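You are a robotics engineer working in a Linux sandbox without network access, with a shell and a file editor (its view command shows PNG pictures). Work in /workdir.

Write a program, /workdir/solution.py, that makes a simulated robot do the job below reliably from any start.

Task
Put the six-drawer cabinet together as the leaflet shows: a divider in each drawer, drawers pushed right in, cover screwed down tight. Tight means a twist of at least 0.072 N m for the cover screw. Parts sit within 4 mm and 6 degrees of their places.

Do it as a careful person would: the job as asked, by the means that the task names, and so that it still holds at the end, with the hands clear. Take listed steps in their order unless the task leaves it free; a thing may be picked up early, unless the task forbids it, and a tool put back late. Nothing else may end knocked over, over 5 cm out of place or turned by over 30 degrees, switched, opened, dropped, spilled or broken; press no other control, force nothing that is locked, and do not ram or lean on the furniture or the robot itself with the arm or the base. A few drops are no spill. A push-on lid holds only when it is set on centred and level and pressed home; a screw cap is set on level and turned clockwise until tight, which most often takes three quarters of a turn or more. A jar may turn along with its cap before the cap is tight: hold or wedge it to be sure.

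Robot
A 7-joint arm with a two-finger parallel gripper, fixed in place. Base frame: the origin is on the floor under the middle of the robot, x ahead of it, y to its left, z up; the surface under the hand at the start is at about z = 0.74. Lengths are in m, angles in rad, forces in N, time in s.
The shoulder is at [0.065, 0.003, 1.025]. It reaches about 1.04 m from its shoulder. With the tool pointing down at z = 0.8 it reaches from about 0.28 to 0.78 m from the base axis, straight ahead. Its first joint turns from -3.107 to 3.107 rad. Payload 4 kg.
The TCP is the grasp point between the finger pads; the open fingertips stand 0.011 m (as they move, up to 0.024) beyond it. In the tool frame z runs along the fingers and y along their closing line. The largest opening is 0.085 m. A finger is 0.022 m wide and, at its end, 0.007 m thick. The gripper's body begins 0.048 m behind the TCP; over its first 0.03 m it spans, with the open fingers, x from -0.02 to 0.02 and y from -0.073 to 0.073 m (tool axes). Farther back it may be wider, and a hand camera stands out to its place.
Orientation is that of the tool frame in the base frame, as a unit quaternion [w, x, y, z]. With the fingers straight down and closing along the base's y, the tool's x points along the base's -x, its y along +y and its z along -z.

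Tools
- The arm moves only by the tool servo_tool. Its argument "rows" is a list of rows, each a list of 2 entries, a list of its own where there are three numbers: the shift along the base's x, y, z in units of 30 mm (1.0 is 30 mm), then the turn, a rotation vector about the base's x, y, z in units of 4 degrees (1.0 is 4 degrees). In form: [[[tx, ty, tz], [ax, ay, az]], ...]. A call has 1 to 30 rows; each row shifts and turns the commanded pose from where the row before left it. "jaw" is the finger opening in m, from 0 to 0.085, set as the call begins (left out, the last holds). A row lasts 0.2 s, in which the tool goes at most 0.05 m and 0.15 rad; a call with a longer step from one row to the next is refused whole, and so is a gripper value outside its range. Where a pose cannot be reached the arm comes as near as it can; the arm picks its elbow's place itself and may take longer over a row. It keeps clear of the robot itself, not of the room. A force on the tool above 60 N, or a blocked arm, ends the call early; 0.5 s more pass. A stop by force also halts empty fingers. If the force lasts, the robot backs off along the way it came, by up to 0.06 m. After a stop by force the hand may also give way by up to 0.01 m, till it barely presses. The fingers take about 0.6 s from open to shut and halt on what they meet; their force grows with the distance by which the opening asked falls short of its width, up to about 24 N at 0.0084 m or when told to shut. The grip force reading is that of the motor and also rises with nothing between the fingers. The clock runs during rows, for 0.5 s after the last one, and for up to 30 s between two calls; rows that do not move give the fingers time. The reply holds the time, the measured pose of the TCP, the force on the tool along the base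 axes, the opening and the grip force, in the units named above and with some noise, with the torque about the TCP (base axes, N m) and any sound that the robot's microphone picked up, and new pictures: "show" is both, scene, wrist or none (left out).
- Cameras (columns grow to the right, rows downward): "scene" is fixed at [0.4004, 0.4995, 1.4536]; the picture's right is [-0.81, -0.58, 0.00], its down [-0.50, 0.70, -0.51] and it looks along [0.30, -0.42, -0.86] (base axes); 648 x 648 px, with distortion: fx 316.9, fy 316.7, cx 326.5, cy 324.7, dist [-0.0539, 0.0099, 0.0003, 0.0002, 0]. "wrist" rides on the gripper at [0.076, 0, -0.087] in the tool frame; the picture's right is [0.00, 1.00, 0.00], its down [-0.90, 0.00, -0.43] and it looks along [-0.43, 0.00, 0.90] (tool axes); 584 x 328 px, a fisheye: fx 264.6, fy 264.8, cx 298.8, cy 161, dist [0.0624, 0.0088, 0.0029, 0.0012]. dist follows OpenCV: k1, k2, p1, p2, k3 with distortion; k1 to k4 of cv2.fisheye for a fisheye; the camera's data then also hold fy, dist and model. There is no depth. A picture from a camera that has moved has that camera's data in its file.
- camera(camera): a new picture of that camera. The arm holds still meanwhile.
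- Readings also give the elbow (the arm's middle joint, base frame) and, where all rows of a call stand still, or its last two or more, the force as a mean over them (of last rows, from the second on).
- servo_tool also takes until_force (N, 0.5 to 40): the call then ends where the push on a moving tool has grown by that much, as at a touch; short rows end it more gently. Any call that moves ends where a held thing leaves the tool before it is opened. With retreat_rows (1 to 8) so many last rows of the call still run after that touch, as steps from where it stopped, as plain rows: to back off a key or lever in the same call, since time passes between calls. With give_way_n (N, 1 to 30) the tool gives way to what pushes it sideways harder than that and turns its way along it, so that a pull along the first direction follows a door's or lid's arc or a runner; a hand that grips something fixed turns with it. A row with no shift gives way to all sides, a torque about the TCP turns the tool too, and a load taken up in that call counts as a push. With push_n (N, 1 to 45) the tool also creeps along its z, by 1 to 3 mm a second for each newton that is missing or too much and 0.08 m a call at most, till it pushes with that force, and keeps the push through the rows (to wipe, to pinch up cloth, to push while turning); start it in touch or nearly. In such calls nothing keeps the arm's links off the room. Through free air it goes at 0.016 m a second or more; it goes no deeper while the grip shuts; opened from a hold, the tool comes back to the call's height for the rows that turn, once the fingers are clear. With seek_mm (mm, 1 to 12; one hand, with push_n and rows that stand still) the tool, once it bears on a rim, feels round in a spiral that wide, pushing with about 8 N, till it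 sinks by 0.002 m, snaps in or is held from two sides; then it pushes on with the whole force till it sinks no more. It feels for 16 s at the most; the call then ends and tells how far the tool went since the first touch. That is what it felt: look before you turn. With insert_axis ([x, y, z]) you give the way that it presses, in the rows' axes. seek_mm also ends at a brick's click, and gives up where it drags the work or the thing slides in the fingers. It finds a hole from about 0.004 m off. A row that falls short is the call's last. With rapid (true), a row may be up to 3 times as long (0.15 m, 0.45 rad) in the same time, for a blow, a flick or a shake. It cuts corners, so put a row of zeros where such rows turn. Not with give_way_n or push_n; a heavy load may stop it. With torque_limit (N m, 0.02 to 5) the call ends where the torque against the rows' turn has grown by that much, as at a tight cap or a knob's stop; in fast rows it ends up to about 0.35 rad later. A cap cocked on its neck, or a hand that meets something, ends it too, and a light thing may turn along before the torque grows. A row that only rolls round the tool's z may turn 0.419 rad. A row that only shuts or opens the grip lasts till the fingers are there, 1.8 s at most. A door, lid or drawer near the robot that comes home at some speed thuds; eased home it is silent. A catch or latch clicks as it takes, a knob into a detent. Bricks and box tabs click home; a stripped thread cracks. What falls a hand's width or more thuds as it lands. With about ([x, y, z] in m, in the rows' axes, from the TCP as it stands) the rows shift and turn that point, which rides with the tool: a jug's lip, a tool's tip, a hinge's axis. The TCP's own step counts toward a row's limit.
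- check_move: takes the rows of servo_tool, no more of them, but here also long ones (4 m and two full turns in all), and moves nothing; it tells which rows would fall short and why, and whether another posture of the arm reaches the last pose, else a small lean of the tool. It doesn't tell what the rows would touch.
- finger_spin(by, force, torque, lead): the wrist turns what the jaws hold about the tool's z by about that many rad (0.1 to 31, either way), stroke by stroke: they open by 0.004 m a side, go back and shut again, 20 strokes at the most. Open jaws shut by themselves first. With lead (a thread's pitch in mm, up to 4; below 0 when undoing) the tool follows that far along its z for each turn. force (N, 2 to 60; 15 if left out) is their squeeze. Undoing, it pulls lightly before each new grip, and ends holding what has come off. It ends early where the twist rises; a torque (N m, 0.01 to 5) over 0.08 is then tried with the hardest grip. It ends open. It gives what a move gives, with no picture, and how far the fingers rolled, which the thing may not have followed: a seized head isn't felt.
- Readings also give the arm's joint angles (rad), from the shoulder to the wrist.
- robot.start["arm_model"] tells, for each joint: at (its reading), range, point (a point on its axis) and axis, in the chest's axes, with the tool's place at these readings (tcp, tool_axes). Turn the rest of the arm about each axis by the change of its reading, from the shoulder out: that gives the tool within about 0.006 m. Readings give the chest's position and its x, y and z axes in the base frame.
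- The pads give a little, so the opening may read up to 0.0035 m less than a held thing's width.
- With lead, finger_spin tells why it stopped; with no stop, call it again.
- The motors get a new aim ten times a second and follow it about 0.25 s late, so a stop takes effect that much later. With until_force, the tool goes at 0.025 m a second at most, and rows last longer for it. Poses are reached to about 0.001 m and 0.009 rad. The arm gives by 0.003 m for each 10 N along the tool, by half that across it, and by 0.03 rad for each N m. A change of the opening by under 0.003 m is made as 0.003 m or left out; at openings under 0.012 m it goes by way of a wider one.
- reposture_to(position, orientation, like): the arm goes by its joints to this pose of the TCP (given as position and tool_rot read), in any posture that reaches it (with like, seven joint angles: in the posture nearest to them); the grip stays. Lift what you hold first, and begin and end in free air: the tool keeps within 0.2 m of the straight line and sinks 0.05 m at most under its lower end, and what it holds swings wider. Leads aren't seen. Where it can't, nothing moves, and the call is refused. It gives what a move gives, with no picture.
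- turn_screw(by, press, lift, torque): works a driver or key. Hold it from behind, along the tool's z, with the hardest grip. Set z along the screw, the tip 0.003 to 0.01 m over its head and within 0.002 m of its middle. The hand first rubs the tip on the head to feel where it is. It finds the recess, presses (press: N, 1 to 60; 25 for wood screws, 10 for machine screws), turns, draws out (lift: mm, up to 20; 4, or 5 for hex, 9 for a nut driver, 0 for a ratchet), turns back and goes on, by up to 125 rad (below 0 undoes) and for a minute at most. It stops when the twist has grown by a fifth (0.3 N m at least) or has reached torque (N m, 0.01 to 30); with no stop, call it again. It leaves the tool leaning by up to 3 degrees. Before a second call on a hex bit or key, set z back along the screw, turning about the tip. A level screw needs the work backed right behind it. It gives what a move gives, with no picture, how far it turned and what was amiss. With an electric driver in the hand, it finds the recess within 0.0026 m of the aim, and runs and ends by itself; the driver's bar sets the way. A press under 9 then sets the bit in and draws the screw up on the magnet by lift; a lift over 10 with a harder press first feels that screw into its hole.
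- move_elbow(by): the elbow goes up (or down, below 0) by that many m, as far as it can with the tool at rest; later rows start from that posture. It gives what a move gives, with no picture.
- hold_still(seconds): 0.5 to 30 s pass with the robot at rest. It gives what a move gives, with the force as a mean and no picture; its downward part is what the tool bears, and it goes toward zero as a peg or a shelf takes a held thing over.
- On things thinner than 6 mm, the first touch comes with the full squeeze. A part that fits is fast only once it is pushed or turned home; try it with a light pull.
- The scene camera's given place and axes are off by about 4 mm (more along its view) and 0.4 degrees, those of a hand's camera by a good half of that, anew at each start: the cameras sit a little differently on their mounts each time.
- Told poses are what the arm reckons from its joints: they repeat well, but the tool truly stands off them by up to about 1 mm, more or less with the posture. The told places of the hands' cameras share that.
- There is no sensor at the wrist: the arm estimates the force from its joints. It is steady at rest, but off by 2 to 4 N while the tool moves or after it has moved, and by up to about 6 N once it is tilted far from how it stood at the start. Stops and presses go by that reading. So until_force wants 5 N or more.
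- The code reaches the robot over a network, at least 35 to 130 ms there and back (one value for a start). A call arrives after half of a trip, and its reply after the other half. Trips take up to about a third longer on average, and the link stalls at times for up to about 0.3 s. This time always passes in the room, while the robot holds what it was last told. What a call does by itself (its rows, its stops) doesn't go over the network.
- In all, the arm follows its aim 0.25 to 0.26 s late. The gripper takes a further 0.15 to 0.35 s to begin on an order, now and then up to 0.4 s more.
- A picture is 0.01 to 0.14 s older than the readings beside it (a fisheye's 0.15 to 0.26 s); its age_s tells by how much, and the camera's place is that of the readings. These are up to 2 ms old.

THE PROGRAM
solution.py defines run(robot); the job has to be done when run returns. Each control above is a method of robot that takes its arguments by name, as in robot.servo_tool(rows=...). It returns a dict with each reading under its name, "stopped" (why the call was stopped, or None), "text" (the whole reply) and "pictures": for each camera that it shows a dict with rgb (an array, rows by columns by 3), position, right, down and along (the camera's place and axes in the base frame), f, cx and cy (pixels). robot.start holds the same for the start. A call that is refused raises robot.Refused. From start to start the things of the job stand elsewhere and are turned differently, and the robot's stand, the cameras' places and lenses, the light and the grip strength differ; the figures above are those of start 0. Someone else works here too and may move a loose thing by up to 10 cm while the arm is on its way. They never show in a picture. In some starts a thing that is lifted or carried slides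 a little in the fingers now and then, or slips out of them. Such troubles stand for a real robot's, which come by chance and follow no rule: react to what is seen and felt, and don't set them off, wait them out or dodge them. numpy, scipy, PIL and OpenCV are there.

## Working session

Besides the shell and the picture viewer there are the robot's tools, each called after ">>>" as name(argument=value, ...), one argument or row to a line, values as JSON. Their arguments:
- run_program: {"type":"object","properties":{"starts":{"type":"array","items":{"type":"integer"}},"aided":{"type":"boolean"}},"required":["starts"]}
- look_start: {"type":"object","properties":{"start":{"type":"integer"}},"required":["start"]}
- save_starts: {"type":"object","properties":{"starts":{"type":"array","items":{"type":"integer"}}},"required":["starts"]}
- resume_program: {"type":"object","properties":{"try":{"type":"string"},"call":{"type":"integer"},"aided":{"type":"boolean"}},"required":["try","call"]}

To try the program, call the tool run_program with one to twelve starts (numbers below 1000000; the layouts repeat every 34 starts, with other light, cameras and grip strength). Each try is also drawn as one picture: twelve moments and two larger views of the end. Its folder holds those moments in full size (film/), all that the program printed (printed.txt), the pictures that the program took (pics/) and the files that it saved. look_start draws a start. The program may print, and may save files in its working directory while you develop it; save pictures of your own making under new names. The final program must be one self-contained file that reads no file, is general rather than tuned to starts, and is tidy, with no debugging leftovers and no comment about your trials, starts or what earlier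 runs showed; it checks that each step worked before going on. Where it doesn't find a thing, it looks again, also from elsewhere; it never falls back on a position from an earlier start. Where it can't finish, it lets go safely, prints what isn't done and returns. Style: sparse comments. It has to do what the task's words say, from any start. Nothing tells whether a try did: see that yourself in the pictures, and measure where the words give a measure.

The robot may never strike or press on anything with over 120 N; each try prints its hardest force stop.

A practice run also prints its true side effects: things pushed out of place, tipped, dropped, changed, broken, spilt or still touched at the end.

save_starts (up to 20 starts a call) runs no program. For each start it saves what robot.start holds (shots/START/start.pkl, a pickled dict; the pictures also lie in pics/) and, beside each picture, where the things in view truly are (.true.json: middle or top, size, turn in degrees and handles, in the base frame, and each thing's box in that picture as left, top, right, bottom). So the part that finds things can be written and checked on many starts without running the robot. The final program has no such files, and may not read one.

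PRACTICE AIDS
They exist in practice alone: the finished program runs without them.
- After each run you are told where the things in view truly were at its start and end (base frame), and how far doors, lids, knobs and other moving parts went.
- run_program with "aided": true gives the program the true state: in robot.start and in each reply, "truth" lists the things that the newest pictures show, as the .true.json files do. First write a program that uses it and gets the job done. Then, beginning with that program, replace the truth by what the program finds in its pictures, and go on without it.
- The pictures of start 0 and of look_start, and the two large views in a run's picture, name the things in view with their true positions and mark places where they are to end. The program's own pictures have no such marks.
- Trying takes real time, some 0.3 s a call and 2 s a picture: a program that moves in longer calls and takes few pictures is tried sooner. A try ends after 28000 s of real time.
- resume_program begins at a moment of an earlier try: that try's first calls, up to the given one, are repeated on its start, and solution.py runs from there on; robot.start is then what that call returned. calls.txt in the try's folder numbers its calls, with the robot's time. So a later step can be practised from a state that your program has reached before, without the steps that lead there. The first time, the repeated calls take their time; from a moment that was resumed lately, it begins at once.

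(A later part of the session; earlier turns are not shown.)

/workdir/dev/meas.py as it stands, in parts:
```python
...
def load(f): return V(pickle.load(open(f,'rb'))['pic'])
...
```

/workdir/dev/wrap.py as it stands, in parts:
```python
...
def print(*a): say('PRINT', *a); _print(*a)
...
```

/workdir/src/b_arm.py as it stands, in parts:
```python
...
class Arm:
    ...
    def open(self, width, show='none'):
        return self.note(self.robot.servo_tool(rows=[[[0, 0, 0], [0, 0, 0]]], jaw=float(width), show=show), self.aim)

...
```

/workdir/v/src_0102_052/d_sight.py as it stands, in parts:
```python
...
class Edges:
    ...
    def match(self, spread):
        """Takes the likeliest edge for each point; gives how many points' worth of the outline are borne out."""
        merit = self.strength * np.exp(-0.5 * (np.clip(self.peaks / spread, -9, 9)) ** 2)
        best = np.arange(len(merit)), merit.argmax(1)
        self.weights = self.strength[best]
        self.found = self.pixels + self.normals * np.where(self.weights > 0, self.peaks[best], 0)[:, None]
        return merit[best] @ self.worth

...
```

```bash
cd /workdir; cat dev/wrap.py | cut -c1-200
```

```text
# ---- dev logging
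import pickle, traceback, time
FUSE = [None]; JOB = [None]; PLAN = [lambda part: None]; LOG = []; LINES = []; CALL = [0]; TRUTH = [None]; NOW = [0]
def say(*a): LINES.append('%4d %5.0f ' % (CALL[0], NOW[0]) + ' '.join(str(x) for x in a))
def six(D): return '(%.1f %.1f %.1f | %.1f %.1f %.1f)' % (*(D[:3, 3] * 1e3), *(rotvec(D) / DEG))
SHN = {id(v): k for k, v in list(globals().items()) if isinstance(v, Shape)}
class Spy:
    def __init__(s, r): s.r = r; s.start = r.start; s.Refused = r.Refused
    def drop(s, k):
        rows = k['rows']
        if FUSE[0] >= len(rows): FUSE[0] -= len(rows); return s.r.servo_tool(**k)
        n, FUSE[0] = FUSE[0], None; Z = [[[0, 0, 0], [0, 0, 0]]]
        if n: s.r.servo_tool(**dict(k, rows=rows[:n], show='none')); CALL[0] += 1
        s.r.servo_tool(rows=(rows[n:n + 3] + Z * 3)[:3], jaw=min(0.085, JOB[0].grip.width + 0.012), until_force=10) if 'until_force' in k else s.r.servo_tool(rows=(rows[n:n + 3] + Z * 3)[:3], jaw=min(
        s.r.servo_tool(rows=Z * 3); CALL[0] += 2
        rep = s.r.servo_tool(rows=Z, jaw=0, show=k.get('show', 'none')); rep['stopped'] = 'INJECTED at z %.0f' % (rep['position'][2] * 1e3 - 740); return rep
    def __getattr__(s, n):
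        f = getattr(s.r, n)
        def g(**k):
            try: rep = s.drop(k) if n == 'servo_tool' and FUSE[0] is not None and JOB[0].held and 'jaw' not in k else f(**k)
            except s.Refused as e: say('REFUSED', n, str(e)[:200]); raise
            CALL[0] += 1; NOW[0] = rep.get('time', NOW[0])
            if rep.get('truth'): TRUTH[0] = rep['truth']; LOG.append(('truth', CALL[0], rep['truth']))
            for p in (rep.get('pictures') or {}).values(): p['call'] = CALL[0]
            extra = [l for l in rep.get('text', '').split('\n') if not l.startswith(('time', 'position', 'tool_rot', 'force:', 'torque:', 'width', 'grasp_force', 'joint angles', 'elbow', 'chest', 'tru
            if 'as much as was asked' in (rep.get('stopped') or ''): say('  touch', rep['stopped'][11:17], 'z%.1f' % (rep['position'][2] * 1e3 - 740))
            elif rep.get('stopped') or extra: say('  !', n, 'z%.0f' % (rep.get('position', [0, 0, 0])[2] * 1e3 - 740), (rep.get('stopped') or '')[:60], '|'.join(e for e in extra if not e.startswith('s
            LOG.append(('call', CALL[0], n, k, {a: b for a, b in rep.items() if a not in ('pictures', 'truth', 'text')}))
            return rep
        return g
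_View = View.__init__
def _vi(s, reply, *a, **k):
    _View(s, reply, *a, **k); picture = s.lens; s.call = picture.get('call', 0)
    LOG.append(('view', s.call, dict({a: b for a, b in picture.items() if a != 'rgb'}, tcp=reply['position']), s.width))
View.__init__ = _vi
_fit = fit; QUIET = [0]
def nm(sh): return SHN.get(id(sh)) or (sh.boxes, sh.points, sh.tangents)
def lab(sh): return SHN.get(id(sh), 'whole%d' % len(sh.boxes))
def fit(shape, T, views, doubt, pivot=None, others=(), **k):
    r = _fit(shape, T, views, doubt, pivot, others, **k); P = T if pivot is None else pivot
    if not QUIET[0]:
        say('   fit', len(LOG), lab(shape), six(inv(P) @ r[0] @ inv(T) @ P), '%.2f/%d' % r[1:3])
        LOG.append(('fit', CALL[0], nm(shape), T, [(v.call, v.camera) for v in views], doubt, pivot, [(SHN.get(id(o.shape)), o.pose) for o in others], r))
    return r
def quiet(f):
    def g(*a, **k):
        QUIET[0] += 1
        try: return f(*a, **k)
        finally: QUIET[0] -= 1
    return g
_fh = quiet(fit_held)
def fit_held(shape, T, view, pivot, others):
    r = _fh(shape, T, view, pivot, others); P = pivot
    say('   HELD', len(LOG), SHN.get(id(shape)), six(inv(P) @ r[0] @ inv(T) @ P), '%.2f/%d' % r[1:3])
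    LOG.append(('fit', CALL[0], SHN.get(id(shape)), T, [(view.call, view.camera)], None, pivot, [(SHN.get(id(o.shape)), o.pose) for o in others], r))
    return r
_pe = plate_end
def plate_end(*a):
    r = _pe(*a); say('   end %.1f' % (r * 1e3)); return r
_cal = quiet(calibrate)
def calibrate(*a):
    r = _cal(*a); say('calibrate', six(inv(MOUNT) @ r[0]), round(r[1], 4)); return r
_facing = facing
def facing(shape, *a):
    r = _facing(shape, *a)
    if not QUIET[0]: say('   facing', SHN.get(id(shape)), round(r, 2))
    return r
_find = quiet(Bench.find)
def _c(s, part, *a):
    r = _find(s, part, *a); T = part.pose; FOUND.append('%s %.2f(%.0f,%.0f,%.0f)' % (part.name[:5], r, T[0, 3] * 1e3, T[1, 3] * 1e3, yaw_of(T) / DEG)); return r
Bench.find = _c; FOUND = []
_sv = Bench.survey
def _s(s, *a):
    try: return _sv(s, *a)
    finally: say('found', ' '.join(FOUND)); FOUND.clear()
Bench.survey = _s
_move = Arm.move
def _m(s, *g, **k):
    r = _move(s, *g, **k)
    if g and VERBOSE: say('   mv', 'err', six(inv(pose(g[-1][:3, 3])) @ s.tool @ inv(pose(axes=g[-1][:3, :3]))), 'z%.1f' % (s.tool[2, 3] * 1e3 - 740), 'F', s.force.round(1).tolist(), 'w%.1f' % (s.widt
    return r
Arm.move = _m
_settle = Arm.settle
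def _st(s, goal, points, tol):
    global VERBOSE
    c, v, VERBOSE = CALL[0], VERBOSE, 0; e = lambda: np.linalg.norm((apply(goal, points) - apply(s.tool, points))[:, :2], axis=1).max() * 1e3
    a = e(); r = _settle(s, goal, points, tol); VERBOSE = v; say('   settle %.2f -> %.2f in %d' % (a, e(), CALL[0] - c)); return r
Arm.settle = _st
def trace(cls, n):
    f = getattr(cls, n)
    def g(s, *a, **k):
        JOB[0] = s
        if n in ('install', 'screw_in') and not s.held and not (LOG[-1][0] == 'snap'): LOG.append(('snap', CALL[0], snap(s)))
        if n == 'take': FUSE[0] = None; a[0].t0 = NOW[0]
        if n != 'install': say(n, *[x.name if isinstance(x, Part) else x if isinstance(x, (str, int)) else 'w%.0f c%.2f %s' % (x.width * 1e3, x.cost, x.sort) if isinstance(x, Grip) else '' for x in a]
        c = CALL[0]
        try: r = f(s, *a, **k)
        except Exception as e:
            if not isinstance(e, (Mishap, s.robot.Refused)): raise KeyboardInterrupt(' '.join(traceback.format_exc().split())[-400:])
            if not hasattr(e, 'said'): e.said = 1; say('  MISHAP in', n, e)
            raise
        if n == 'take': FUSE[0] = PLAN[0](a[0])
        if n == 'release': FUSE[0] = None
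        if n == 'install' and CALL[0] > c: say('  => ', r.name, six(inv(s.frame.pose) @ r.pose))
        return r
    setattr(cls, n, g)
for n in ('hook_in', 'check_panel', 'take', 'insert', 'release', 'install', 'fetch', 'put_back', 'slot_in', 'lay_down', 'recover', 'set_down', 'screw_in', 'tighten', 'find_screw', 'feel_in', 'transfer
    trace(Job, n)
_loc = quiet(locate)
def locate(part, views, far, spot, plan, parts):
    t = time.process_time(); r = _loc(part, views, far, spot, plan, parts); height, table = plan.height, plan.table
    say('LOCATE', len(LOG), part.name, 'spot', (spot * 1e3).round().tolist(), 'at', (apply(r[0], part.shape.centre) * 1e3).round(1).tolist(), 'up', r[0][2, :3].round(2).tolist(), 'merit %.2f' % r[1], 
    LOG.append(('locate', CALL[0], part.name, [(v.call, v.camera) for v in views], spot, height, table, [(p.name, p.pose) for p in parts], r, [(v.call, v.camera) for v in far]))
    return r
_hh = Job.head_height
def _h(s, *a):
    r = _hh(s, *a); say('head', r and round(r * 1e3, 1)); return r
Job.head_height = _h
_ls = lying_screw
def lying_screw(*a):
    r = _ls(*a); say('   lying', apply(r[0], SCREW.centre)[:2].round(4).tolist(), round(np.arctan2(r[0][1, 2], r[0][0, 2]) / DEG), round(float(r[1]), 2), round(float(r[2]), 2)); return r
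_sp = Plan.specks
def _k(s, *a):
    r = _sp(s, *a); say('specks', a[0], [(round(float(c), 1), *p[:2].round(3).tolist()) for c, p in sorted(r, key=lambda x: -x[0])[:6]]); return r
Plan.specks = _k
def snap(J):
    al = list(dict.fromkeys(J.kit + J.parts))
    return dict(mount=J.mount, height=J.height, tone=J.tone, worked=J.worked, room=J.room, clutter=np.float16(J.fixtures.data), tight=[al.index(p) for p in J.tight],
                parts=[(p.name, p.pose, al.index(p.base) if p.base else -1, p.fallen, p in J.parts) for p in al])
def unsnap(robot, S):
    J = Job(robot); J.mount, J.height, J.tone, J.worked, J.clutter = S['mount'], S['height'], S['tone'], S['worked'], cKDTree(np.float64(S['clutter']))
    al = J.kit + [Part(p[0]) for p in S['parts'][len(J.kit):]]; J.fixtures = J.clutter; J.room = S['room']; J.tight = [al[i] for i in S['tight']]
    for p, (n, T, b, f, k) in zip(al, S['parts']): p.pose, p.fallen = T, f; p.rest_on(al[b] if b >= 0 else None)
    J.parts = [p for p, r in zip(al, S['parts']) if r[4]]; return J
_sv2 = Bench.survey
def _s2(s):
    if s.fixtures is not None: LOG.append(('snap', CALL[0], snap(s)))
    return _sv2(s)
Bench.survey = _s2
_print = print
def print(*a): say('PRINT', *a); _print(*a)
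_run = run
def run(robot):
    t = time.process_time()
    try: (MAIN if 'MAIN' in globals() else _run)(Spy(robot))
    except (Exception, KeyboardInterrupt): say('END', ' '.join(traceback.format_exc().split())[-500:]); _print(LINES[-1][-70:])
    import resource; say('cpu', round(time.process_time() - t), 'MB', resource.getrusage(resource.RUSAGE_SELF).ru_maxrss // 1024)
    open('log.txt', 'w').write('\n'.join(LINES) + '\n'); pickle.dump(LOG, open('log.pkl', 'wb'))
```

```bash
cd /workdir && ls runs/056_start64/pics runs/057_start64/pics runs/058_start64/pics | grep -v json | tail -40 | tr '\n' ' '; python - <<'E'
import cv2,numpy as np,glob,re
ims=[]
n=lambda p:int(re.findall(r'(\d+)_wrist',p)[0])
fs=['runs/053_start64/pics/681_wrist.png']
for r,k in (('056',4),('057',4),('058',3)):
    fs+=sorted(glob.glob('runs/%s_start64/pics/*_wrist.png'%r),key=n)[-k:]
for f in fs:
    im=cv2.imread(f)[150:260,244:354]
    im=(255*(im/255)**0.6).astype(np.uint8)
    im=cv2.resize(im,(440,440),interpolation=cv2.INTER_CUBIC); cv2.putText(im,f[5:8]+' %d'%n(f),(5,20),0,0.7,(0,0,255),2); ims.append(im)
cv2.imwrite('v/b.png',np.vstack([np.hstack(ims[i:i+4]) for i in (0,4,8)]))
E
```

```text
runs/056_start64/pics: 695_scene.png 695_wrist.png 696_scene.png 696_wrist.png 697_scene.png 697_wrist.png 698_scene.png 698_wrist.png  runs/057_start64/pics: 696_scene.png 696_wrist.png 697_scene.png 697_wrist.png 698_scene.png 698_wrist.png  runs/058_start64/pics: 697_scene.png 697_wrist.png 698_scene.png 698_wrist.png Traceback (most recent call last):
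  File "<stdin>", line 11, in <module>
    return _nx.concatenate(arrs, 0, dtype=dtype, casting=casting)
           ~~~~~~~~~~~~~~~^^^^^^^^^^^^^^^^^^^^^^^^^^^^^^^^^^^^^^^
ValueError: all the input array dimensions except for the concatenation axis must match exactly, but along dimension 1, the array at index 0 has size 1760 and the array at index 2 has size 880
```

```bash
cd /workdir && cat > dev/zz.py <<'E'
# zz.py file... : zooms between the fingers -> v/b.png
import cv2,numpy as np,sys,re
ims=[]
for f in sys.argv[1:]:
    im=cv2.imread(f)[150:260,244:354]
    im=(255*(im/255)**0.6).astype(np.uint8)
    im=cv2.resize(im,(440,440),interpolation=cv2.INTER_CUBIC); cv2.putText(im,f[5:8]+' '+re.findall(r'(\d+)_wrist',f)[0],(5,20),0,0.7,(0,0,255),2); ims.append(im)
while len(ims)%4: ims.append(0*ims[0])
cv2.imwrite('v/b.png',np.vstack([np.hstack(ims[i:i+4]) for i in range(0,len(ims),4)]))
E
python dev/zz.py runs/053_start64/pics/681_wrist.png runs/056_start64/pics/69[568]_wrist.png runs/057_start64/pics/69[67]_wrist.png runs/058_start64/pics/69[78]_wrist.png
```

```text
(no output)
```

View /workdir/v/b.png

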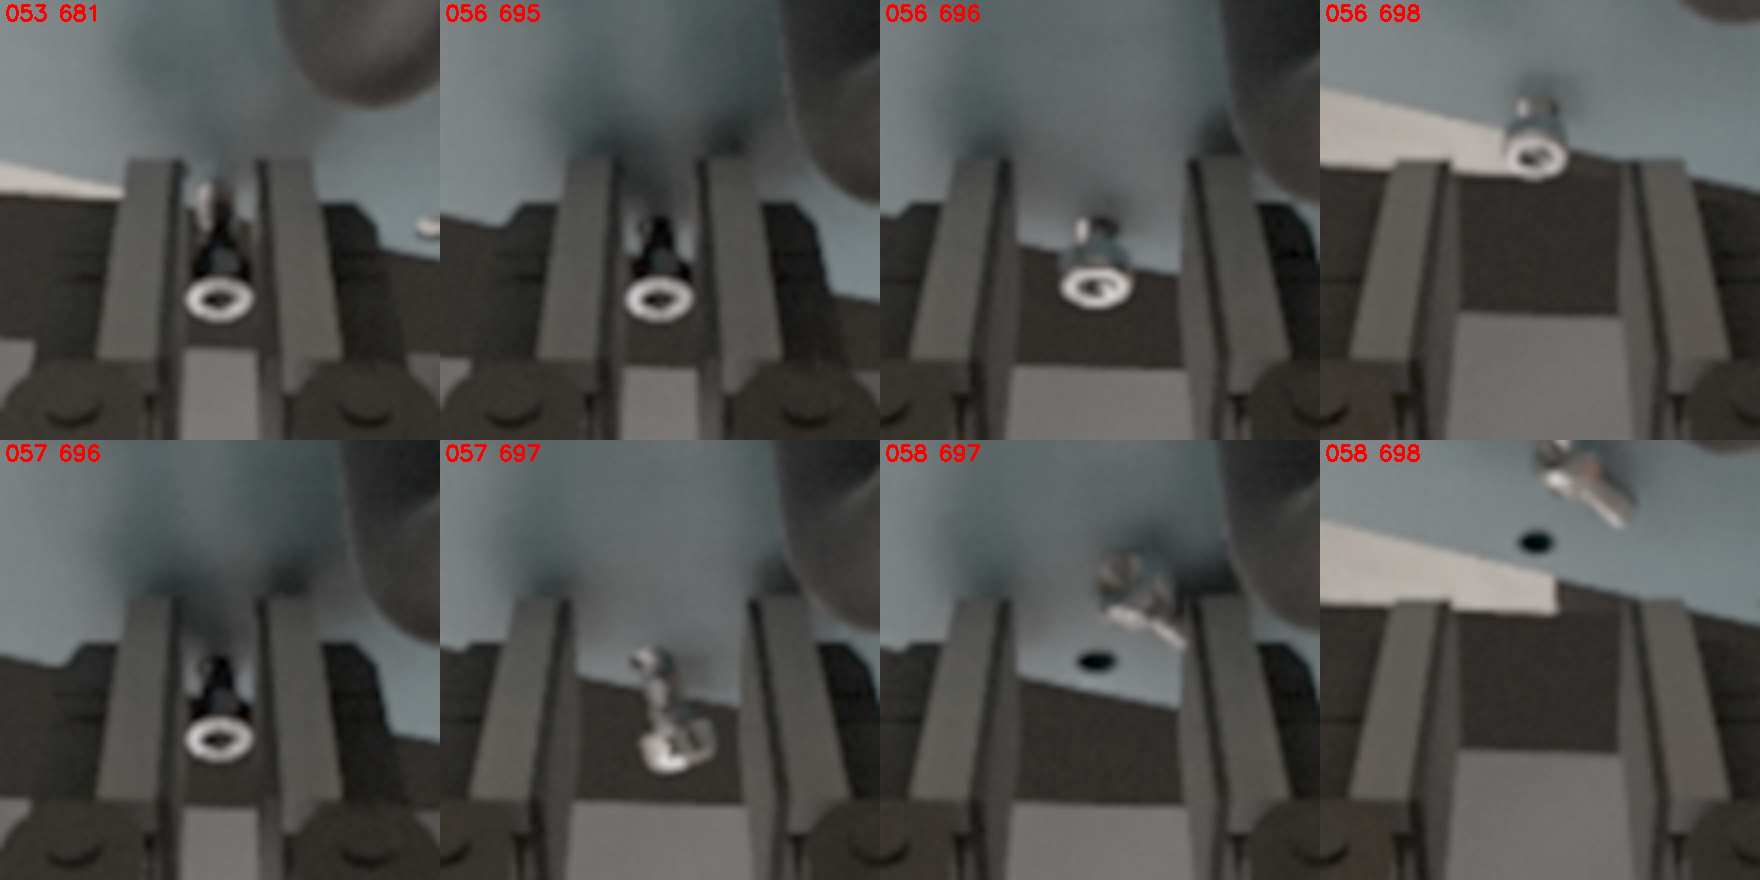

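```bash
cd /workdir; for f in runs/0[3-5]*/log.txt; do a=$(grep -c "^ *[0-9]* *[0-9]* tighten" $f); b=$(grep -c "does not stand in its hole" $f); c=$(grep -c "passed its limit" $f); [ "$b$c" != 00 ] && echo $f $a $b $c; done; cat runs/0[3-5]*/log.txt | grep -c "^ *[0-9]* *[0-9]* tighten"; grep -B3 "passed its limit" runs/0[3-5]*/log.txt | cut -c1-170 | head -40
```

```text
runs/041_start21/log.txt 2 0 1
runs/041_start55/log.txt 1 1 0
runs/044_start33/log.txt 3 1 0
90
runs/041_start21/log.txt- 671  2028    fit 2063 SCREW (-0.3 1.3 0.0 | -0.0 0.0 1.3) 0.64/49
runs/041_start21/log.txt- 673  2032    fit 2069 SCREW (-0.0 -0.4 -0.0 | 0.0 -0.0 1.0) 0.55/52
runs/041_start21/log.txt- 674  2032    settle 0.39 -> 0.39 in 0
runs/041_start21/log.txt: 676  2034   ! servo_tool z31 stopped in row 1: the force on the tool passed its limit at  stops so far: 1, the hardest at 60 N
```

```bash
cd /workdir && cat > solution.py <<'E'
def run(robot):
    def say(r):
        print(r['position'], r['force'], r['width'], r['stopped'], [t['centre'] for t in r.get('truth', []) if 'cover screw' in t['name']])
    Z = [[0, 0, 0], [0, 0, 0]]
    say(robot.servo_tool(rows=[Z], jaw=0.012, show='wrist'))
    say(robot.servo_tool(rows=[Z], jaw=0.0205, show='wrist'))
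    say(robot.servo_tool(rows=[[[0, 0, 20 / 3 / 30], [0, 0, 0]]] * 3 + [Z, Z], show='wrist'))
E
```

```text
(no output)
```

>>> resume_program(
  try="053_start64",
  call=638,
  aided=true,
)

```text
start 64: the program ran to its end; ended at 1638 s after 3 calls; force stops 1, the hardest at 60 N; side effects: none; picture: runs/059_start64/film.png
truly, at the start (base frame, m): cabinet frame middle [0.459, 0.104, 0.786], turned 165.0 degrees; cabinet back panel middle [0.555, -0.083, 0.78], turned -97.0 degrees; cabinet shelf middle [0.69, 0.074, 0.758], turned 171.0 degrees; blue plastic drawer middle [0.455, 0.344, 0.756], turned -89.0 degrees; white divider middle [0.398, 0.232, 0.758], turned -86.0 degrees; blue plastic drawer middle [0.479, 0.604, 0.756], turned -116.0 degrees; white divider middle [0.432, 0.235, 0.758], turned -86.0 degrees; blue plastic drawer middle [0.643, 0.45, 0.756], turned -94.0 degrees; white divider middle [0.466, 0.237, 0.758], turned -86.0 degrees; yellow plastic drawer middle [0.43, 0.424, 0.756], turned -95.0 degrees; white divider middle [0.5, 0.24, 0.758], turned -86.0 degrees; yellow plastic drawer middle [0.682, 0.366, 0.756], turned -82.0 degrees; white divider middle [0.534, 0.242, 0.758], turned -86.0 degrees; yellow plastic drawer middle [0.707, 0.552, 0.756], turned -128.0 degrees; white divider middle [0.568, 0.245, 0.758], turned -86.0 degrees; cabinet cover middle [0.432, -0.149, 0.762], turned -86.0 degrees
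truly, at the end (base frame, m): cabinet frame middle [0.459, 0.103, 0.786], turned 164.0 degrees; cabinet shelf middle [0.461, 0.105, 0.808], turned 164.0 degrees; blue plastic drawer middle [0.516, 0.094, 0.772], turned 164.0 degrees; blue plastic drawer middle [0.461, 0.109, 0.772], turned 164.0 degrees; blue plastic drawer middle [0.407, 0.124, 0.772], turned 164.0 degrees; yellow plastic drawer middle [0.461, 0.109, 0.81], turned 164.0 degrees; yellow plastic drawer middle [0.516, 0.094, 0.81], turned 164.0 degrees; yellow plastic drawer middle [0.407, 0.124, 0.81], turned 164.0 degrees; cabinet cover middle [0.459, 0.102, 0.848], turned -16.0 degrees; cover screw middle [0.365, 0.125, 0.835], turned -33.0 degrees; slotted divider block middle [0.503, 0.24, 0.747], turned -86.0 degrees; slotted panel block middle [0.554, -0.083, 0.75], turned -97.0 degrees; green screwdriver middle [0.632, -0.213, 0.755], turned -4.0 degrees
[0.383, 0.1274, 0.859] [1.5, -0.9, 1.8] 0.0119 stopped in row 1: the force on the tool passed its limit at 60 N (the readings are from after the stop); the commanded pose is now the measured one [[0.365, 0.125, 0.835]]
[0.3831, 0.1275, 0.859] [1.5, -0.8, 1.8] 0.0201 None [[0.365, 0.125, 0.835]]
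[0.3828, 0.1278, 0.8795] [1.4, 0.2, 0.7] 0.0201 None [[0.365, 0.125, 0.835]]
```

```bash
cd /workdir && cat > solution.py <<'E'
def run(robot):
    def say(r):
        print(r['position'], r['tool_rot'], r['force'], r['torque'], r['width'], r['stopped'], [t['centre'] for t in r.get('truth', []) if 'cover screw' in t['name']])
    Z = [[0, 0, 0], [0, 0, 0]]
    say(robot.servo_tool(rows=[Z] * 8, give_way_n=1, show='wrist'))
    say(robot.servo_tool(rows=[Z], jaw=0.0205, show='wrist'))
    say(robot.servo_tool(rows=[[[0, 0, 20 / 3 / 30], [0, 0, 0]]] * 3 + [Z, Z], show='wrist'))
E
```

```text
(no output)
```

>>> resume_program(
  try="053_start64",
  call=638,
  aided=true,
)

```text
start 64: the program ran to its end; ended at 1639 s after 3 calls; force stops 1, the hardest at 60 N; side effects: none; picture: runs/060_start64/film.png
truly, at the start (base frame, m): cabinet frame middle [0.459, 0.104, 0.786], turned 165.0 degrees; cabinet back panel middle [0.555, -0.083, 0.78], turned -97.0 degrees; cabinet shelf middle [0.69, 0.074, 0.758], turned 171.0 degrees; blue plastic drawer middle [0.455, 0.344, 0.756], turned -89.0 degrees; white divider middle [0.398, 0.232, 0.758], turned -86.0 degrees; blue plastic drawer middle [0.479, 0.604, 0.756], turned -116.0 degrees; white divider middle [0.432, 0.235, 0.758], turned -86.0 degrees; blue plastic drawer middle [0.643, 0.45, 0.756], turned -94.0 degrees; white divider middle [0.466, 0.237, 0.758], turned -86.0 degrees; yellow plastic drawer middle [0.43, 0.424, 0.756], turned -95.0 degrees; white divider middle [0.5, 0.24, 0.758], turned -86.0 degrees; yellow plastic drawer middle [0.682, 0.366, 0.756], turned -82.0 degrees; white divider middle [0.534, 0.242, 0.758], turned -86.0 degrees; yellow plastic drawer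 middle [0.707, 0.552, 0.756], turned -128.0 degrees; white divider middle [0.568, 0.245, 0.758], turned -86.0 degrees; cabinet cover middle [0.432, -0.149, 0.762], turned -86.0 degrees
truly, at the end (base frame, m): cabinet frame middle [0.459, 0.103, 0.786], turned 164.0 degrees; cabinet shelf middle [0.461, 0.105, 0.808], turned 164.0 degrees; blue plastic drawer middle [0.516, 0.094, 0.772], turned 164.0 degrees; blue plastic drawer middle [0.461, 0.109, 0.772], turned 164.0 degrees; blue plastic drawer middle [0.407, 0.124, 0.772], turned 164.0 degrees; yellow plastic drawer middle [0.461, 0.109, 0.81], turned 164.0 degrees; yellow plastic drawer middle [0.516, 0.094, 0.81], turned 164.0 degrees; yellow plastic drawer middle [0.407, 0.124, 0.81], turned 164.0 degrees; cabinet cover middle [0.459, 0.102, 0.848], turned -16.0 degrees; cover screw middle [0.366, 0.125, 0.835], turned -32.0 degrees; slotted divider block middle [0.503, 0.24, 0.747], turned -86.0 degrees; slotted panel block middle [0.554, -0.083, 0.75], turned -97.0 degrees; green screwdriver middle [0.632, -0.213, 0.755], turned -4.0 degrees
[0.3835, 0.1285, 0.8583] [0.012, 0.985, 0.039, -0.166] [0.6, -0.3, 5.7] [0.06, -0.06, 0.1] 0.0089 None [[0.37, 0.127, 0.834]]
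[0.3831, 0.1274, 0.8589] [0.012, 0.985, 0.039, -0.166] [1.7, 0.9, 2.5] [-0.05, 0.11, 0.16] 0.0129 stopped in row 1: the force on the tool passed its limit at 60 N (the readings are from after the stop); the commanded pose is now the measured one [[0.366, 0.125, 0.835]]
[0.3827, 0.1277, 0.8793] [0.012, 0.985, 0.039, -0.166] [1.8, -0.1, -0.4] [0.04, 0.26, 0.09] 0.0109 None [[0.366, 0.125, 0.835]]
```

```bash
cd /workdir && cat > solution.py <<'E'
def run(robot):
    def say(r):
        print(r['position'], r['force'], r['width'], r['stopped'], [t['centre'] for t in r.get('truth', []) if 'cover screw' in t['name']])
    Z = [[0, 0, 0], [0, 0, 0]]
    say(robot.servo_tool(rows=[[[0, 0, 1.3 / 30], [0, 0, 0]], Z], show='wrist'))
    say(robot.servo_tool(rows=[Z], jaw=0.0205, show='wrist'))
    say(robot.servo_tool(rows=[[[0, 0, 20 / 3 / 30], [0, 0, 0]]] * 3 + [Z, Z], show='wrist'))
E
```

```text
(no output)
```

>>> resume_program(
  try="053_start64",
  call=638,
  aided=true,
)

```text
start 64: the program ran to its end; ended at 1638 s after 3 calls; force stops 0; side effects: none; picture: runs/061_start64/film.png
truly, at the start (base frame, m): cabinet frame middle [0.459, 0.104, 0.786], turned 165.0 degrees; cabinet back panel middle [0.555, -0.083, 0.78], turned -97.0 degrees; cabinet shelf middle [0.69, 0.074, 0.758], turned 171.0 degrees; blue plastic drawer middle [0.455, 0.344, 0.756], turned -89.0 degrees; white divider middle [0.398, 0.232, 0.758], turned -86.0 degrees; blue plastic drawer middle [0.479, 0.604, 0.756], turned -116.0 degrees; white divider middle [0.432, 0.235, 0.758], turned -86.0 degrees; blue plastic drawer middle [0.643, 0.45, 0.756], turned -94.0 degrees; white divider middle [0.466, 0.237, 0.758], turned -86.0 degrees; yellow plastic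 drawer middle [0.43, 0.424, 0.756], turned -95.0 degrees; white divider middle [0.5, 0.24, 0.758], turned -86.0 degrees; yellow plastic drawer middle [0.682, 0.366, 0.756], turned -82.0 degrees; white divider middle [0.534, 0.242, 0.758], turned -86.0 degrees; yellow plastic drawer middle [0.707, 0.552, 0.756], turned -128.0 degrees; white divider middle [0.568, 0.245, 0.758], turned -86.0 degrees; cabinet cover middle [0.432, -0.149, 0.762], turned -86.0 degrees
truly, at the end (base frame, m): cabinet frame middle [0.459, 0.103, 0.786], turned 164.0 degrees; cabinet shelf middle [0.461, 0.105, 0.808], turned 164.0 degrees; blue plastic drawer middle [0.516, 0.094, 0.772], turned 164.0 degrees; blue plastic drawer middle [0.462, 0.109, 0.772], turned 164.0 degrees; blue plastic drawer middle [0.407, 0.124, 0.772], turned 164.0 degrees; yellow plastic drawer middle [0.462, 0.109, 0.81], turned 164.0 degrees; yellow plastic drawer middle [0.516, 0.094, 0.81], turned 164.0 degrees; yellow plastic drawer middle [0.407, 0.124, 0.81], turned 164.0 degrees; cabinet cover middle [0.459, 0.102, 0.848], turned -16.0 degrees; cover screw middle [0.369, 0.128, 0.832], turned 31.0 degrees; slotted divider block middle [0.503, 0.24, 0.747], turned -86.0 degrees; slotted panel block middle [0.554, -0.083, 0.75], turned -97.0 degrees; green screwdriver middle [0.632, -0.213, 0.755], turned -4.0 degrees
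[0.3835, 0.1285, 0.8584] [1.1, -0.2, 3.4] 0.0089 None [[0.37, 0.127, 0.834]]
[0.3835, 0.1284, 0.8583] [0.9, -0.4, 2.5] 0.0201 None [[0.369, 0.128, 0.832]]
[0.3832, 0.1275, 0.8788] [1.3, 0.4, 1.6] 0.0201 None [[0.369, 0.128, 0.832]]
```

```bash
cd /workdir; cat > dev/q62.py <<'E'
import glob,pickle,re,numpy as np
out=[]
for d in sorted(glob.glob('/workdir/runs/0[3-5]*/log.txt')):
    L=open(d).read().split('\n'); ev=[]
    for i,l in enumerate(L):
        if ' feel_in' in l and 'MISHAP' not in l:
            a=int(l.split()[0]); rest=[m for m in L[i+1:] if ' release' in m or 'MISHAP' in m]
            if rest and ' release' in rest[0]:
                nxt=[m for m in L[i+1:] if re.match(r' *\d+ +\d+ head ',m)]
                tk=[m for m in L[:i] if ' take screw' in m][-1]
                ev.append((a,int(rest[0].split()[0]),nxt[0].split()[-1] if nxt else '?',tk.split()[5]))
    if not ev: continue
    C={e[1]:e for e in pickle.load(open(d[:-3]+'pkl','rb')) if e[0]=='call'}
    for a,b,h,c in ev:
        taps=[C[k] for k in range(a+1,b+1) if k in C and C[k][3].get('until_force')==5]
        if len(taps)>1: out.append((round((taps[0][4]['position'][2]-taps[-1][4]['position'][2])*1e3,1),len(taps),'S' if taps[-1][4]['stopped'] else '-',taps[-1][4]['force'][2],h,c,d.split('/')[3]))
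for o in sorted(out)[:45]: print(*o)
print(len(out),np.percentile([o[0] for o in out],[50,75,100]))
E
python dev/q62.py
```

```text
5.8 2 S 0.0 8.0 c0.00 039_start2
6.2 2 - 3.1 None c0.72 041_start55
6.2 6 - 4.4 8.1 c0.72 044_start55
6.5 2 - 1.9 7.1 c0.72 047_start124
6.6 2 - 2.5 7.3 c0.72 036_start17
6.6 2 - 5.3 8.3 c0.72 046_start111
6.8 2 - 1.0 8.3 c0.72 038_start25
6.8 2 - 2.2 8.1 c0.72 037_start24
6.8 17 S 2.1 3.0 c0.72 046_start108
6.9 2 - 1.8 7.9 c0.72 041_start21
6.9 3 S 1.9 8.0 c0.72 037_start23
6.9 10 S 0.4 7.9 c0.72 044_start33
7.0 2 - 3.3 7.6 c0.72 047_start114
7.0 2 - 3.6 7.8 c0.72 037_start19
7.0 2 S 2.0 8.4 c0.72 036_start18
7.0 5 S 3.6 6.1 c0.72 047_start112
7.1 2 - 2.8 8.0 c0.72 038_start28
7.1 2 - 2.9 8.3 c0.72 046_start118
7.1 2 - 3.1 7.7 c0.72 047_start109
7.1 10 - 4.8 8.0 c0.72 047_start118
7.2 2 - -1.4 7.9 c0.72 046_start121
7.2 4 - 0.2 8.1 c0.72 039_start33
7.2 10 - 2.3 8.1 c0.72 038_start26
7.3 2 - 1.1 8.0 c0.72 044_start31
7.3 2 - 1.4 7.8 c0.72 039_start31
7.3 2 - 3.2 8.1 c0.72 037_start21
7.4 2 - 0.4 7.8 c0.72 038_start22
7.4 2 - 2.2 7.0 c0.72 046_start109
7.4 5 S 1.1 7.9 c0.72 039_start1
7.4 6 S -1.6 7.9 c0.72 044_start17
7.4 8 S 1.8 8.2 c0.72 036_start15
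7.5 2 - 2.1 7.7 c0.72 047_start113
7.5 2 - 2.4 8.1 c0.72 037_start20
7.5 2 - 3.6 5.2 c0.72 046_start126
7.5 2 S 1.7 7.7 c0.72 046_start110
7.5 3 - 2.6 8.1 c0.72 039_start29
7.6 2 - 1.9 7.9 c0.72 037_start23
7.6 5 - 0.5 7.8 c0.72 044_start10
7.7 2 - -2.5 8.3 c0.72 046_start121
7.7 2 - 0.9 8.6 c0.72 037_start19
7.7 2 - 2.2 7.6 c0.00 036_start18
7.7 2 S -0.1 None c0.72 044_start33
7.7 3 - 1.3 8.0 c0.72 046_start109
7.7 9 S -0.6 7.6 c0.00 039_start33
7.8 2 - -4.1 8.6 c0.72 047_start121
87 [ 7.7  8.5 79.4]
```

```bash
cd /workdir && cat src/e_map.py; grep -A14 "does not stand in its hole" runs/044_start33/log.txt runs/041_start55/log.txt | cut -d- -f2- | cut -c1-200 | grep -v " fit " | head -30
```

```text
# ---------------------------------------------------------------- the table seen from above

CELL = 0.004
GRID = np.stack(np.meshgrid(np.arange(0, 1.15, CELL), np.arange(-0.75, 0.85, CELL), indexing='ij'), -1)


def cells_at(z):
    return np.c_[GRID.reshape(-1, 2), np.full(GRID[..., 0].size, z)]


def cells_under(points):
    cells = np.clip(np.rint((points[:, :2] - GRID[0, 0]) / CELL).astype(int), 0, np.array(GRID.shape[:2]) - 1)
    return cells[:, 0], cells[:, 1]


def footprint(shape, T, margin=0.0):
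    """The cells under a shape, and within the margin of it."""
    corners = apply(T, shape.corners + margin * np.sign(shape.corners - shape.centre))
    hull = cv2.convexHull(np.int32(16 * (corners[:, :2] - GRID[0, 0]) / CELL)[:, ::-1].copy())
    return cv2.fillConvexPoly(np.zeros(GRID.shape[:2], np.uint8), hull, 1, shift=4) > 0


class Plan:
    """The colours that a set of pictures shows on levels above the table."""

    def __init__(self, views, height, table):
        self.views, self.height, self.table, self.levels = views, height, table, {}

    def level(self, z):
        if z not in self.levels:
            points = cells_at(self.height + z)
            labels = [np.where(view.shows(points), view.colours(points, self.table), -1) for view in self.views]
            self.levels[z] = np.array(labels, np.int8).reshape(-1, *GRID.shape[:2])
        return self.levels[z]

    def share(self, colours, heights):
        """Per cell, the share of the pictures that show one of the colours; zero where none looks."""
        labels = np.concatenate([self.level(z) for z in heights])
        return np.isin(labels, [COLOURS.index(c) for c in colours]).sum(0) / np.maximum((labels >= 0).sum(0), 1)

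    def top(self):
        """The cells of the table top with what stands on it: the oblong that shows most table, drawn out to the back."""
        worth = (1.5 * self.share(['table'], [0]) - 0.5) * (self.level(0) >= 0).any(0)
        grid, options = np.stack(np.mgrid[0:1.2:0.012, -0.9:0.9:0.012], -1), []
        for yaw in np.arange(-60, 61, 1.5) * DEG:
            R = turn(z=yaw)[:2, :2]
            sums = ndimage.map_coordinates(worth, ((grid @ R.T - GRID[0, 0]) / CELL).T, order=1).T.cumsum(0).cumsum(1)
            near, far = np.triu_indices(len(sums), 20)
            bands = sums[far] - sums[near]
            gains = bands - np.minimum.accumulate(bands, axis=1)
            band, left = np.unravel_index(gains.argmax(), gains.shape)
            options.append((gains.max(), R, grid[near[band], bands[band, :left + 1].argmin()], grid[far[band], left]))
        _, R, low, high = max(options, key=lambda option: option[0])
        return ((GRID @ R > low) & (GRID @ R < high + [0.15, 0.012])).all(2)

    def bare_round(self, shape, T):
        """The share of the cells round a standing shape where the table shows."""
        return np.mean(self.share(['table'], [0])[footprint(shape, T, 0.014) & ~footprint(shape, T, 0.004)] > 0.2)

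    def clutter(self, parts):
        """Points over covered table that no picture sees past, to the table or to one of the parts."""
        bare = np.any([self.share(['table'], [0]) > 0.3] + [footprint(part.shape, part.pose, 0.004) for part in parts], 0)
        space = np.stack([cells_at(self.height + z).reshape(*bare.shape, 3)[::2, ::2]
                          for z in np.arange(0.012, 0.25, 0.012)])
        solid, sights = np.tile((self.top & ~bare)[::2, ::2], (len(space), 1, 1)), np.zeros(space.shape[:3], int)
        for view in self.views:
            points = space[solid]
            shown = view.shows(points)
            past = shown & (view.colours(points, self.table) == 0)
            for part in parts:
                box, eye = np.c_[part.shape.low - 0.005, part.shape.high + 0.005], view.camera[:3, 3]
                ray = np.flatnonzero(shown & ~past)
                past[ray] = hides(box[None], apply(inv(part.pose), eye), apply(inv(part.pose), 9 * points[ray] - 8 * eye))
            sights[solid] += shown
            solid[solid.copy()] = ~past
        lumps = ndimage.label(solid & (sights > 1))[0]
        return cKDTree(space[(lumps > 0) & np.isin(lumps, lumps[0])])

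    def oblongs(self, colours, heights, size, count):
        """The poses (up to a half turn) of the patches most like an oblong of this size and colour."""
        fill = np.float32(np.clip((self.share(colours, heights) - 0.35) / 0.5, 0, 1))
        xy = np.stack(np.meshgrid(*[np.arange(-40, 41) * CELL] * 2, indexing='ij'), -1)
        yaws, scores = np.arange(0, 180, 4) * DEG, []
        for yaw in yaws:
            out = (np.abs(xy @ turn(z=yaw)[:2, :2]) - np.array(size) / 2).max(2)
            inner, outer = np.clip(0.5 - out / CELL, 0, 1), np.clip(3.5 - out / CELL, 0, 1)
            rim = outer - inner
            scores.append(cv2.filter2D(fill, -1, np.float32(inner / inner.sum() - 0.8 * rim / rim.sum())))
        best, which, found = np.max(scores, 0) * self.top, np.argmax(scores, 0), []
        while len(found) < count and best.max() > 0.25:
            cell = np.unravel_index(best.argmax(), best.shape)
            found.append(flat(*GRID[cell], self.height, yaws[which[cell]]))
            local = (GRID - GRID[cell]) @ found[-1][:2, :2]
            best[(np.abs(local) < np.array(size) / 2 + 0.4 * min(size)).all(2)] = 0
        return found

    def strays(self, part, parts, fixtures, area):
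        """Spots in the area where the part's colour shows beside the known parts, the likeliest first."""
        cells = np.argwhere((self.top & area)[::2, ::2])
        heights = self.height + np.arange(0.002, 0.14, 0.006)
        points = np.concatenate([np.c_[GRID[2 * cells[:, 0], 2 * cells[:, 1]], np.full(len(cells), z)] for z in heights])
        marks = np.maximum(evidence(self.views, points, part.kind.colour, self, parts) - 0.15, 0)
        marks[marks > 0] *= np.where(fixtures.query(points[marks > 0], distance_upper_bound=0.02)[0] < 1, 0.02, 1)
        field = np.zeros(GRID[::2, ::2].shape[:2] + heights.shape)
        field[cells[:, 0], cells[:, 1]] = marks.reshape(len(heights), -1).T
        field = ndimage.gaussian_filter(field, np.linalg.norm(part.shape.high - part.shape.centre) / 0.022, mode='constant')
        peaks = np.argwhere((field == ndimage.maximum_filter(field, 5)) & (field > 0.002))
        spots = np.c_[GRID[2 * peaks[:, 0], 2 * peaks[:, 1]], heights[peaks[:, 2]]]
        return spots[np.argsort(-field[tuple(peaks.T)] / (0.02 + np.sum((spots - part.centre)[:, :2] ** 2, 1)))]

    def specks(self, colour, z, left_out):
        """Small spots on a plain ground of this colour and level, each after its clarity."""
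        points, total, count = cells_at(self.height + z + 0.003), 0, 0
        for view in self.views:
            ground, odd = view.ground(17)
            odd = cv2.GaussianBlur(np.minimum(odd, 0.7), (0, 0), 1.5)
            plain = view.shows(points) & (ground.colours(points, self.table) == COLOURS.index(colour))
            plain = plain.reshape(left_out.shape)
            pixels = np.float32(view.project(points)).reshape(GRID.shape)
            total, count = total + plain / (cv2.remap(odd, pixels, None, cv2.INTER_LINEAR) + 0.02) ** 2, count + plain
        odd = np.where(left_out, 0.08, np.where(count > 1, np.sqrt(count / (total + 1e-6)), 0.7))
        ring = np.abs(np.hypot(*np.mgrid[-5:6, -5:6]) - 4.7) < 0.6
        clarity = (odd / ndimage.percentile_filter(odd, 75, footprint=ring)) * (count > 1) * self.top * ~left_out
        cells = np.argwhere((clarity == ndimage.maximum_filter(clarity, 5)) & (clarity > 1.8))
        return [(clarity[i, j], np.r_[GRID[i, j], self.height + z]) for i, j in cells]
runs/044_start33/log.txt: 478  1362   MISHAP in tighten the screw does not stand in its hole
 478  1362 recover 
 490  1391 found frame 0.74(504,-45,2) rack 0.83(565,149,-88) stand 0.81(619,-230,97)
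 490  1391 screw_in cover 
 490  1391 screw_in cover 
 490  1391 find_screw
-
runs/041_start55/log.txt: 838  1984   MISHAP in tighten the screw does not stand in its hole
 838  1984 recover 
 851  2014 found frame 0.74(685,55,-115) rack 0.87(515,221,-92) stand 0.81(601,-185,86)
 851  2014 screw_in cover 
 851  2014 find_screw
 865  2059 found frame 0.71(685,55,-115) rack 0.86(515,221,-92) stand 0.83(601,-185,86)
 865  2059 specks table [(7.3, 0.716, 0.306), (6.8, 0.388, -0.374), (6.3, 0.732, -0.422), (4.4, 0.82, 0.098), (4.4, 0.632, -0.134), (2.8, 0.668, 0.222)]
 865  2059 specks teal []
 865  2059 specks wood [(3.9, 0.5, 0.25), (3.8, 0.464, 0.25), (3.6, 0.428, 0.202), (3.5, 0.496, 0.218), (3.5, 0.496, 0.198), (3.1, 0.432, 0.226)]
 865  2059 specks wood [(2.7, 0.616, -0.114), (2.5, 0.624, -0.154), (2.3, 0.604, -0.114), (2.1, 0.596, -0.218), (1.9, 0.6, -0.158)]
 868  2080    lying [0.715, 0.303] 55 0.79
```

```bash
cd /workdir && sed -n 1,175p src/a_geom.py; cat dev/ed.py; cat dev/m18.py
```

```text
"""Assembles the six-drawer cabinet: parts are located by fitting box models to the wrist camera's pictures."""
import copy
import functools
import itertools

import cv2
import numpy as np
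from numpy.linalg import inv
from scipy import ndimage
from scipy.spatial import cKDTree
from scipy.spatial.transform import Rotation

MM = 1e-3
DEG = np.pi / 180
UP = np.array([0.0, 0.0, 1.0])


# ---------------------------------------------------------------- poses (4 x 4 matrices)

def pose(at=(0, 0, 0), axes=None):
    T = np.eye(4)
    T[:3, 3] = at
    if axes is not None:
        T[:3, :3] = axes
    return T


def shift(x=0.0, y=0.0, z=0.0):
    return pose((x, y, z))


def turn(x=0.0, y=0.0, z=0.0):
    return pose(axes=cv2.Rodrigues(np.array([x, y, z], float))[0])


def flat(x, y, z, yaw):
    return shift(x, y, z) @ turn(z=yaw)


def apply(T, points):
    return np.asarray(points) @ T[:3, :3].T + T[:3, 3]


def rotvec(T):
    return Rotation.from_matrix(T[:3, :3]).as_rotvec()


def yaw_of(T):
    return np.arctan2(T[1, 0] - T[0, 1], T[0, 0] + T[1, 1])


def wrap(angle):
    return (angle + np.pi) % (2 * np.pi) - np.pi


def unit(v):
    return v / np.maximum(np.linalg.norm(v, axis=-1, keepdims=True), 1e-12)


def gap(A, B):
    """Distance and angle between two poses."""
    return np.linalg.norm(A[:3, 3] - B[:3, 3]), np.linalg.norm(rotvec(inv(A) @ B))


def step_to(A, B):
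    """The shift and the turn that lead from pose A to pose B, in the axes of A."""
    return np.r_[apply(inv(A), B[:3, 3]), rotvec(inv(A) @ B)]


def nudge(T, step, pivot):
    """T shifted by step[:3] and turned by step[3:], both in the axes of the pose pivot."""
    return pivot @ pose(step[:3]) @ turn(*step[3:]) @ inv(pivot) @ T


DOWN, ABOUT = turn(y=np.pi), turn(z=np.pi)
MOUNT = pose((0.0756, 0.0, -0.0868), np.array([[0, -0.90260, -0.43048], [1, 0, 0], [0, -0.43048, 0.90260]]))


# ---------------------------------------------------------------- shapes

class Shape:
    """Boxes (x0, x1, y0, y1, z0, z1) and level rings (x, y, z, radius) in mm, with points along their edges."""

    def __init__(self, boxes, rings=(), hidden=(), step=2.5):
        drawn = np.sort(np.array(boxes, float).reshape(-1, 3, 2), axis=2) * MM
        self.boxes = np.concatenate([drawn, np.sort(np.array(hidden, float).reshape(-1, 3, 2), axis=2) * MM])
        self.low, self.high = self.boxes[:, :, 0].min(0), self.boxes[:, :, 1].max(0)
        self.centre = (self.low + self.high) / 2
        points, tangents = [], []
        for box, axis in itertools.product(drawn, range(3)):
            length = box[axis, 1] - box[axis, 0]
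            if length < 4 * MM and len(drawn) > 1:
                continue
            count = max(3, int(length / step / MM) + 1)
            spots = np.linspace(0.4, 0.6, 7) if length < 4 * MM else np.linspace(0, 1, count)[1:-1]
            a, b = np.delete(np.eye(3), axis, 0)
            for i, j in itertools.product((0, 1), repeat=2):
                line = np.outer(box[axis, 0] + length * spots, np.eye(3)[axis])
                line += a * (box[:, i] @ a) + b * (box[:, j] @ b)
                filled = [inside(self.boxes, line + 5e-5 * (u * a + v * b)) for u in (-1, 1) for v in (-1, 1)]
                line = line[np.sum(filled, 0) % 2 == 1]
                points.append(line)
                tangents.append(np.tile(np.eye(3)[axis] * length, (len(line), 1)))
        for x, y, z, radius in rings:
            t = np.arange(12) * np.pi / 6
            points.append(np.c_[x + radius * np.cos(t), y + radius * np.sin(t), z + 0 * t] * MM)
            tangents.append(np.c_[-np.sin(t), np.cos(t), 0 * t] * radius * MM)
        self.points, self.tangents = np.concatenate(points), np.concatenate(tangents)
        self.corners = np.array(list(itertools.product(*zip(self.low, self.high))))
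        self.skin = np.concatenate([self.points] + [list(itertools.product(*box)) for box in self.boxes])

    def covers(self, points, margin=0.0):
        return ((points[:, :2] > self.low[:2] - margin) & (points[:, :2] < self.high[:2] + margin)).all(1)

    def apart(self, A, B):
        """How far the corners at one pose are from those at another, whichever way round."""
        return cKDTree(apply(A, self.corners)).query(apply(B, self.corners))[0].max()

    def outline(self, eye):
        """The edge points in sight of the eye, with tangents as long as the edges run straight."""
        seen = ~hides(self.boxes, eye, self.points)
        return self.points[seen], self.tangents[seen]

    def only(self, chosen):
        part = copy.copy(self)
        part.points, part.tangents = self.points[chosen], self.tangents[chosen]
        return part

    def bearing(self, shape, T):
        """The shape together with another that stands square on it."""
        both, T = copy.copy(self), pose(T[:3, 3], np.round(T[:3, :3]))
        boxes = np.sort(apply(T, shape.boxes.transpose(0, 2, 1)).transpose(0, 2, 1), axis=2)
        both.boxes, both.points = np.concatenate([self.boxes, boxes]), np.concatenate([self.points, apply(T, shape.points)])
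        both.tangents = np.concatenate([self.tangents, shape.tangents @ T[:3, :3].T])
        return both

    def marks(self):
        """The shape with only those edges that tell its front from its back."""
        return self.only(cKDTree(self.points * [-1, -1, 1]).query(self.points)[0] > 1.8 * MM)


class Turned(Shape):
    """Cylinders (radius, z0, z1 in mm) about the z axis."""

    def __init__(self, cylinders):
        super().__init__([[-0.7 * r, 0.7 * r, -0.7 * r, 0.7 * r, z0, z1] for r, z0, z1 in cylinders])
        self.cylinders = np.array(cylinders) * MM

    def outline(self, eye):
        t = np.arctan2(eye[1], eye[0]) + np.arange(24) * np.pi / 12
        out, along = np.c_[np.cos(t), np.sin(t), 0 * t], np.c_[-np.sin(t), np.cos(t), 0 * t]
        points, tangents = [], []
        for radius, z0, z1 in self.cylinders:
            for z, faced in ((z0, eye[2] < z0), (z1, eye[2] > z1)):
                rim = np.flatnonzero((out @ eye > 0) != faced)[::1 + (radius < 3 * MM)]
                points.append(radius * out[rim] + z * UP)
                tangents.append(radius * along[rim])
            for side in out[[6, 18]]:
                points.append(radius * side + np.arange(z0 + MM, z1 - MM / 2, MM)[:, None] * UP)
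                tangents.append(np.tile((z1 - z0) * UP, (len(points[-1]), 1)))
        points, tangents = np.concatenate(points), np.concatenate(tangents)
        seen = ~hides(self.boxes, eye, points) & ~hides(self.boxes, 2 * points.mean(0) - eye, points)
        return points[seen], tangents[seen]


class Lines:
    """Straight edges (two ends in mm) and their mirror images in y, never hidden."""

    def __init__(self, ends):
        ends = np.concatenate([ends, np.array(ends) * [1, -1, 1]]) * MM
        self.points = np.concatenate([np.linspace(a, b, 6) for a, b in ends])
        self.tangents = np.repeat(ends[:, 1] - ends[:, 0], 6, 0)

    def outline(self, eye):
        return self.points, self.tangents
def sub(p,*pairs):
    p='/workdir/src/'+p; s=open(p).read()
    for a,b in zip(pairs[::2],pairs[1::2]):
        assert s.count(a)==1,(p,a,s.count(a)); s=s.replace(a,b)
    open(p,'w').write(s)
def MAIN(robot):
    J = Job(robot); trouble = None
    for _ in range(5):
        try:
            J.recover(trouble)
            panel = J.install('back panel', J.frame, shift(0, 0.0515, 0.0156), 0.0724); J.check_panel(panel); say('RESULT ok'); break
        except Mishap as e: trouble = e
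```

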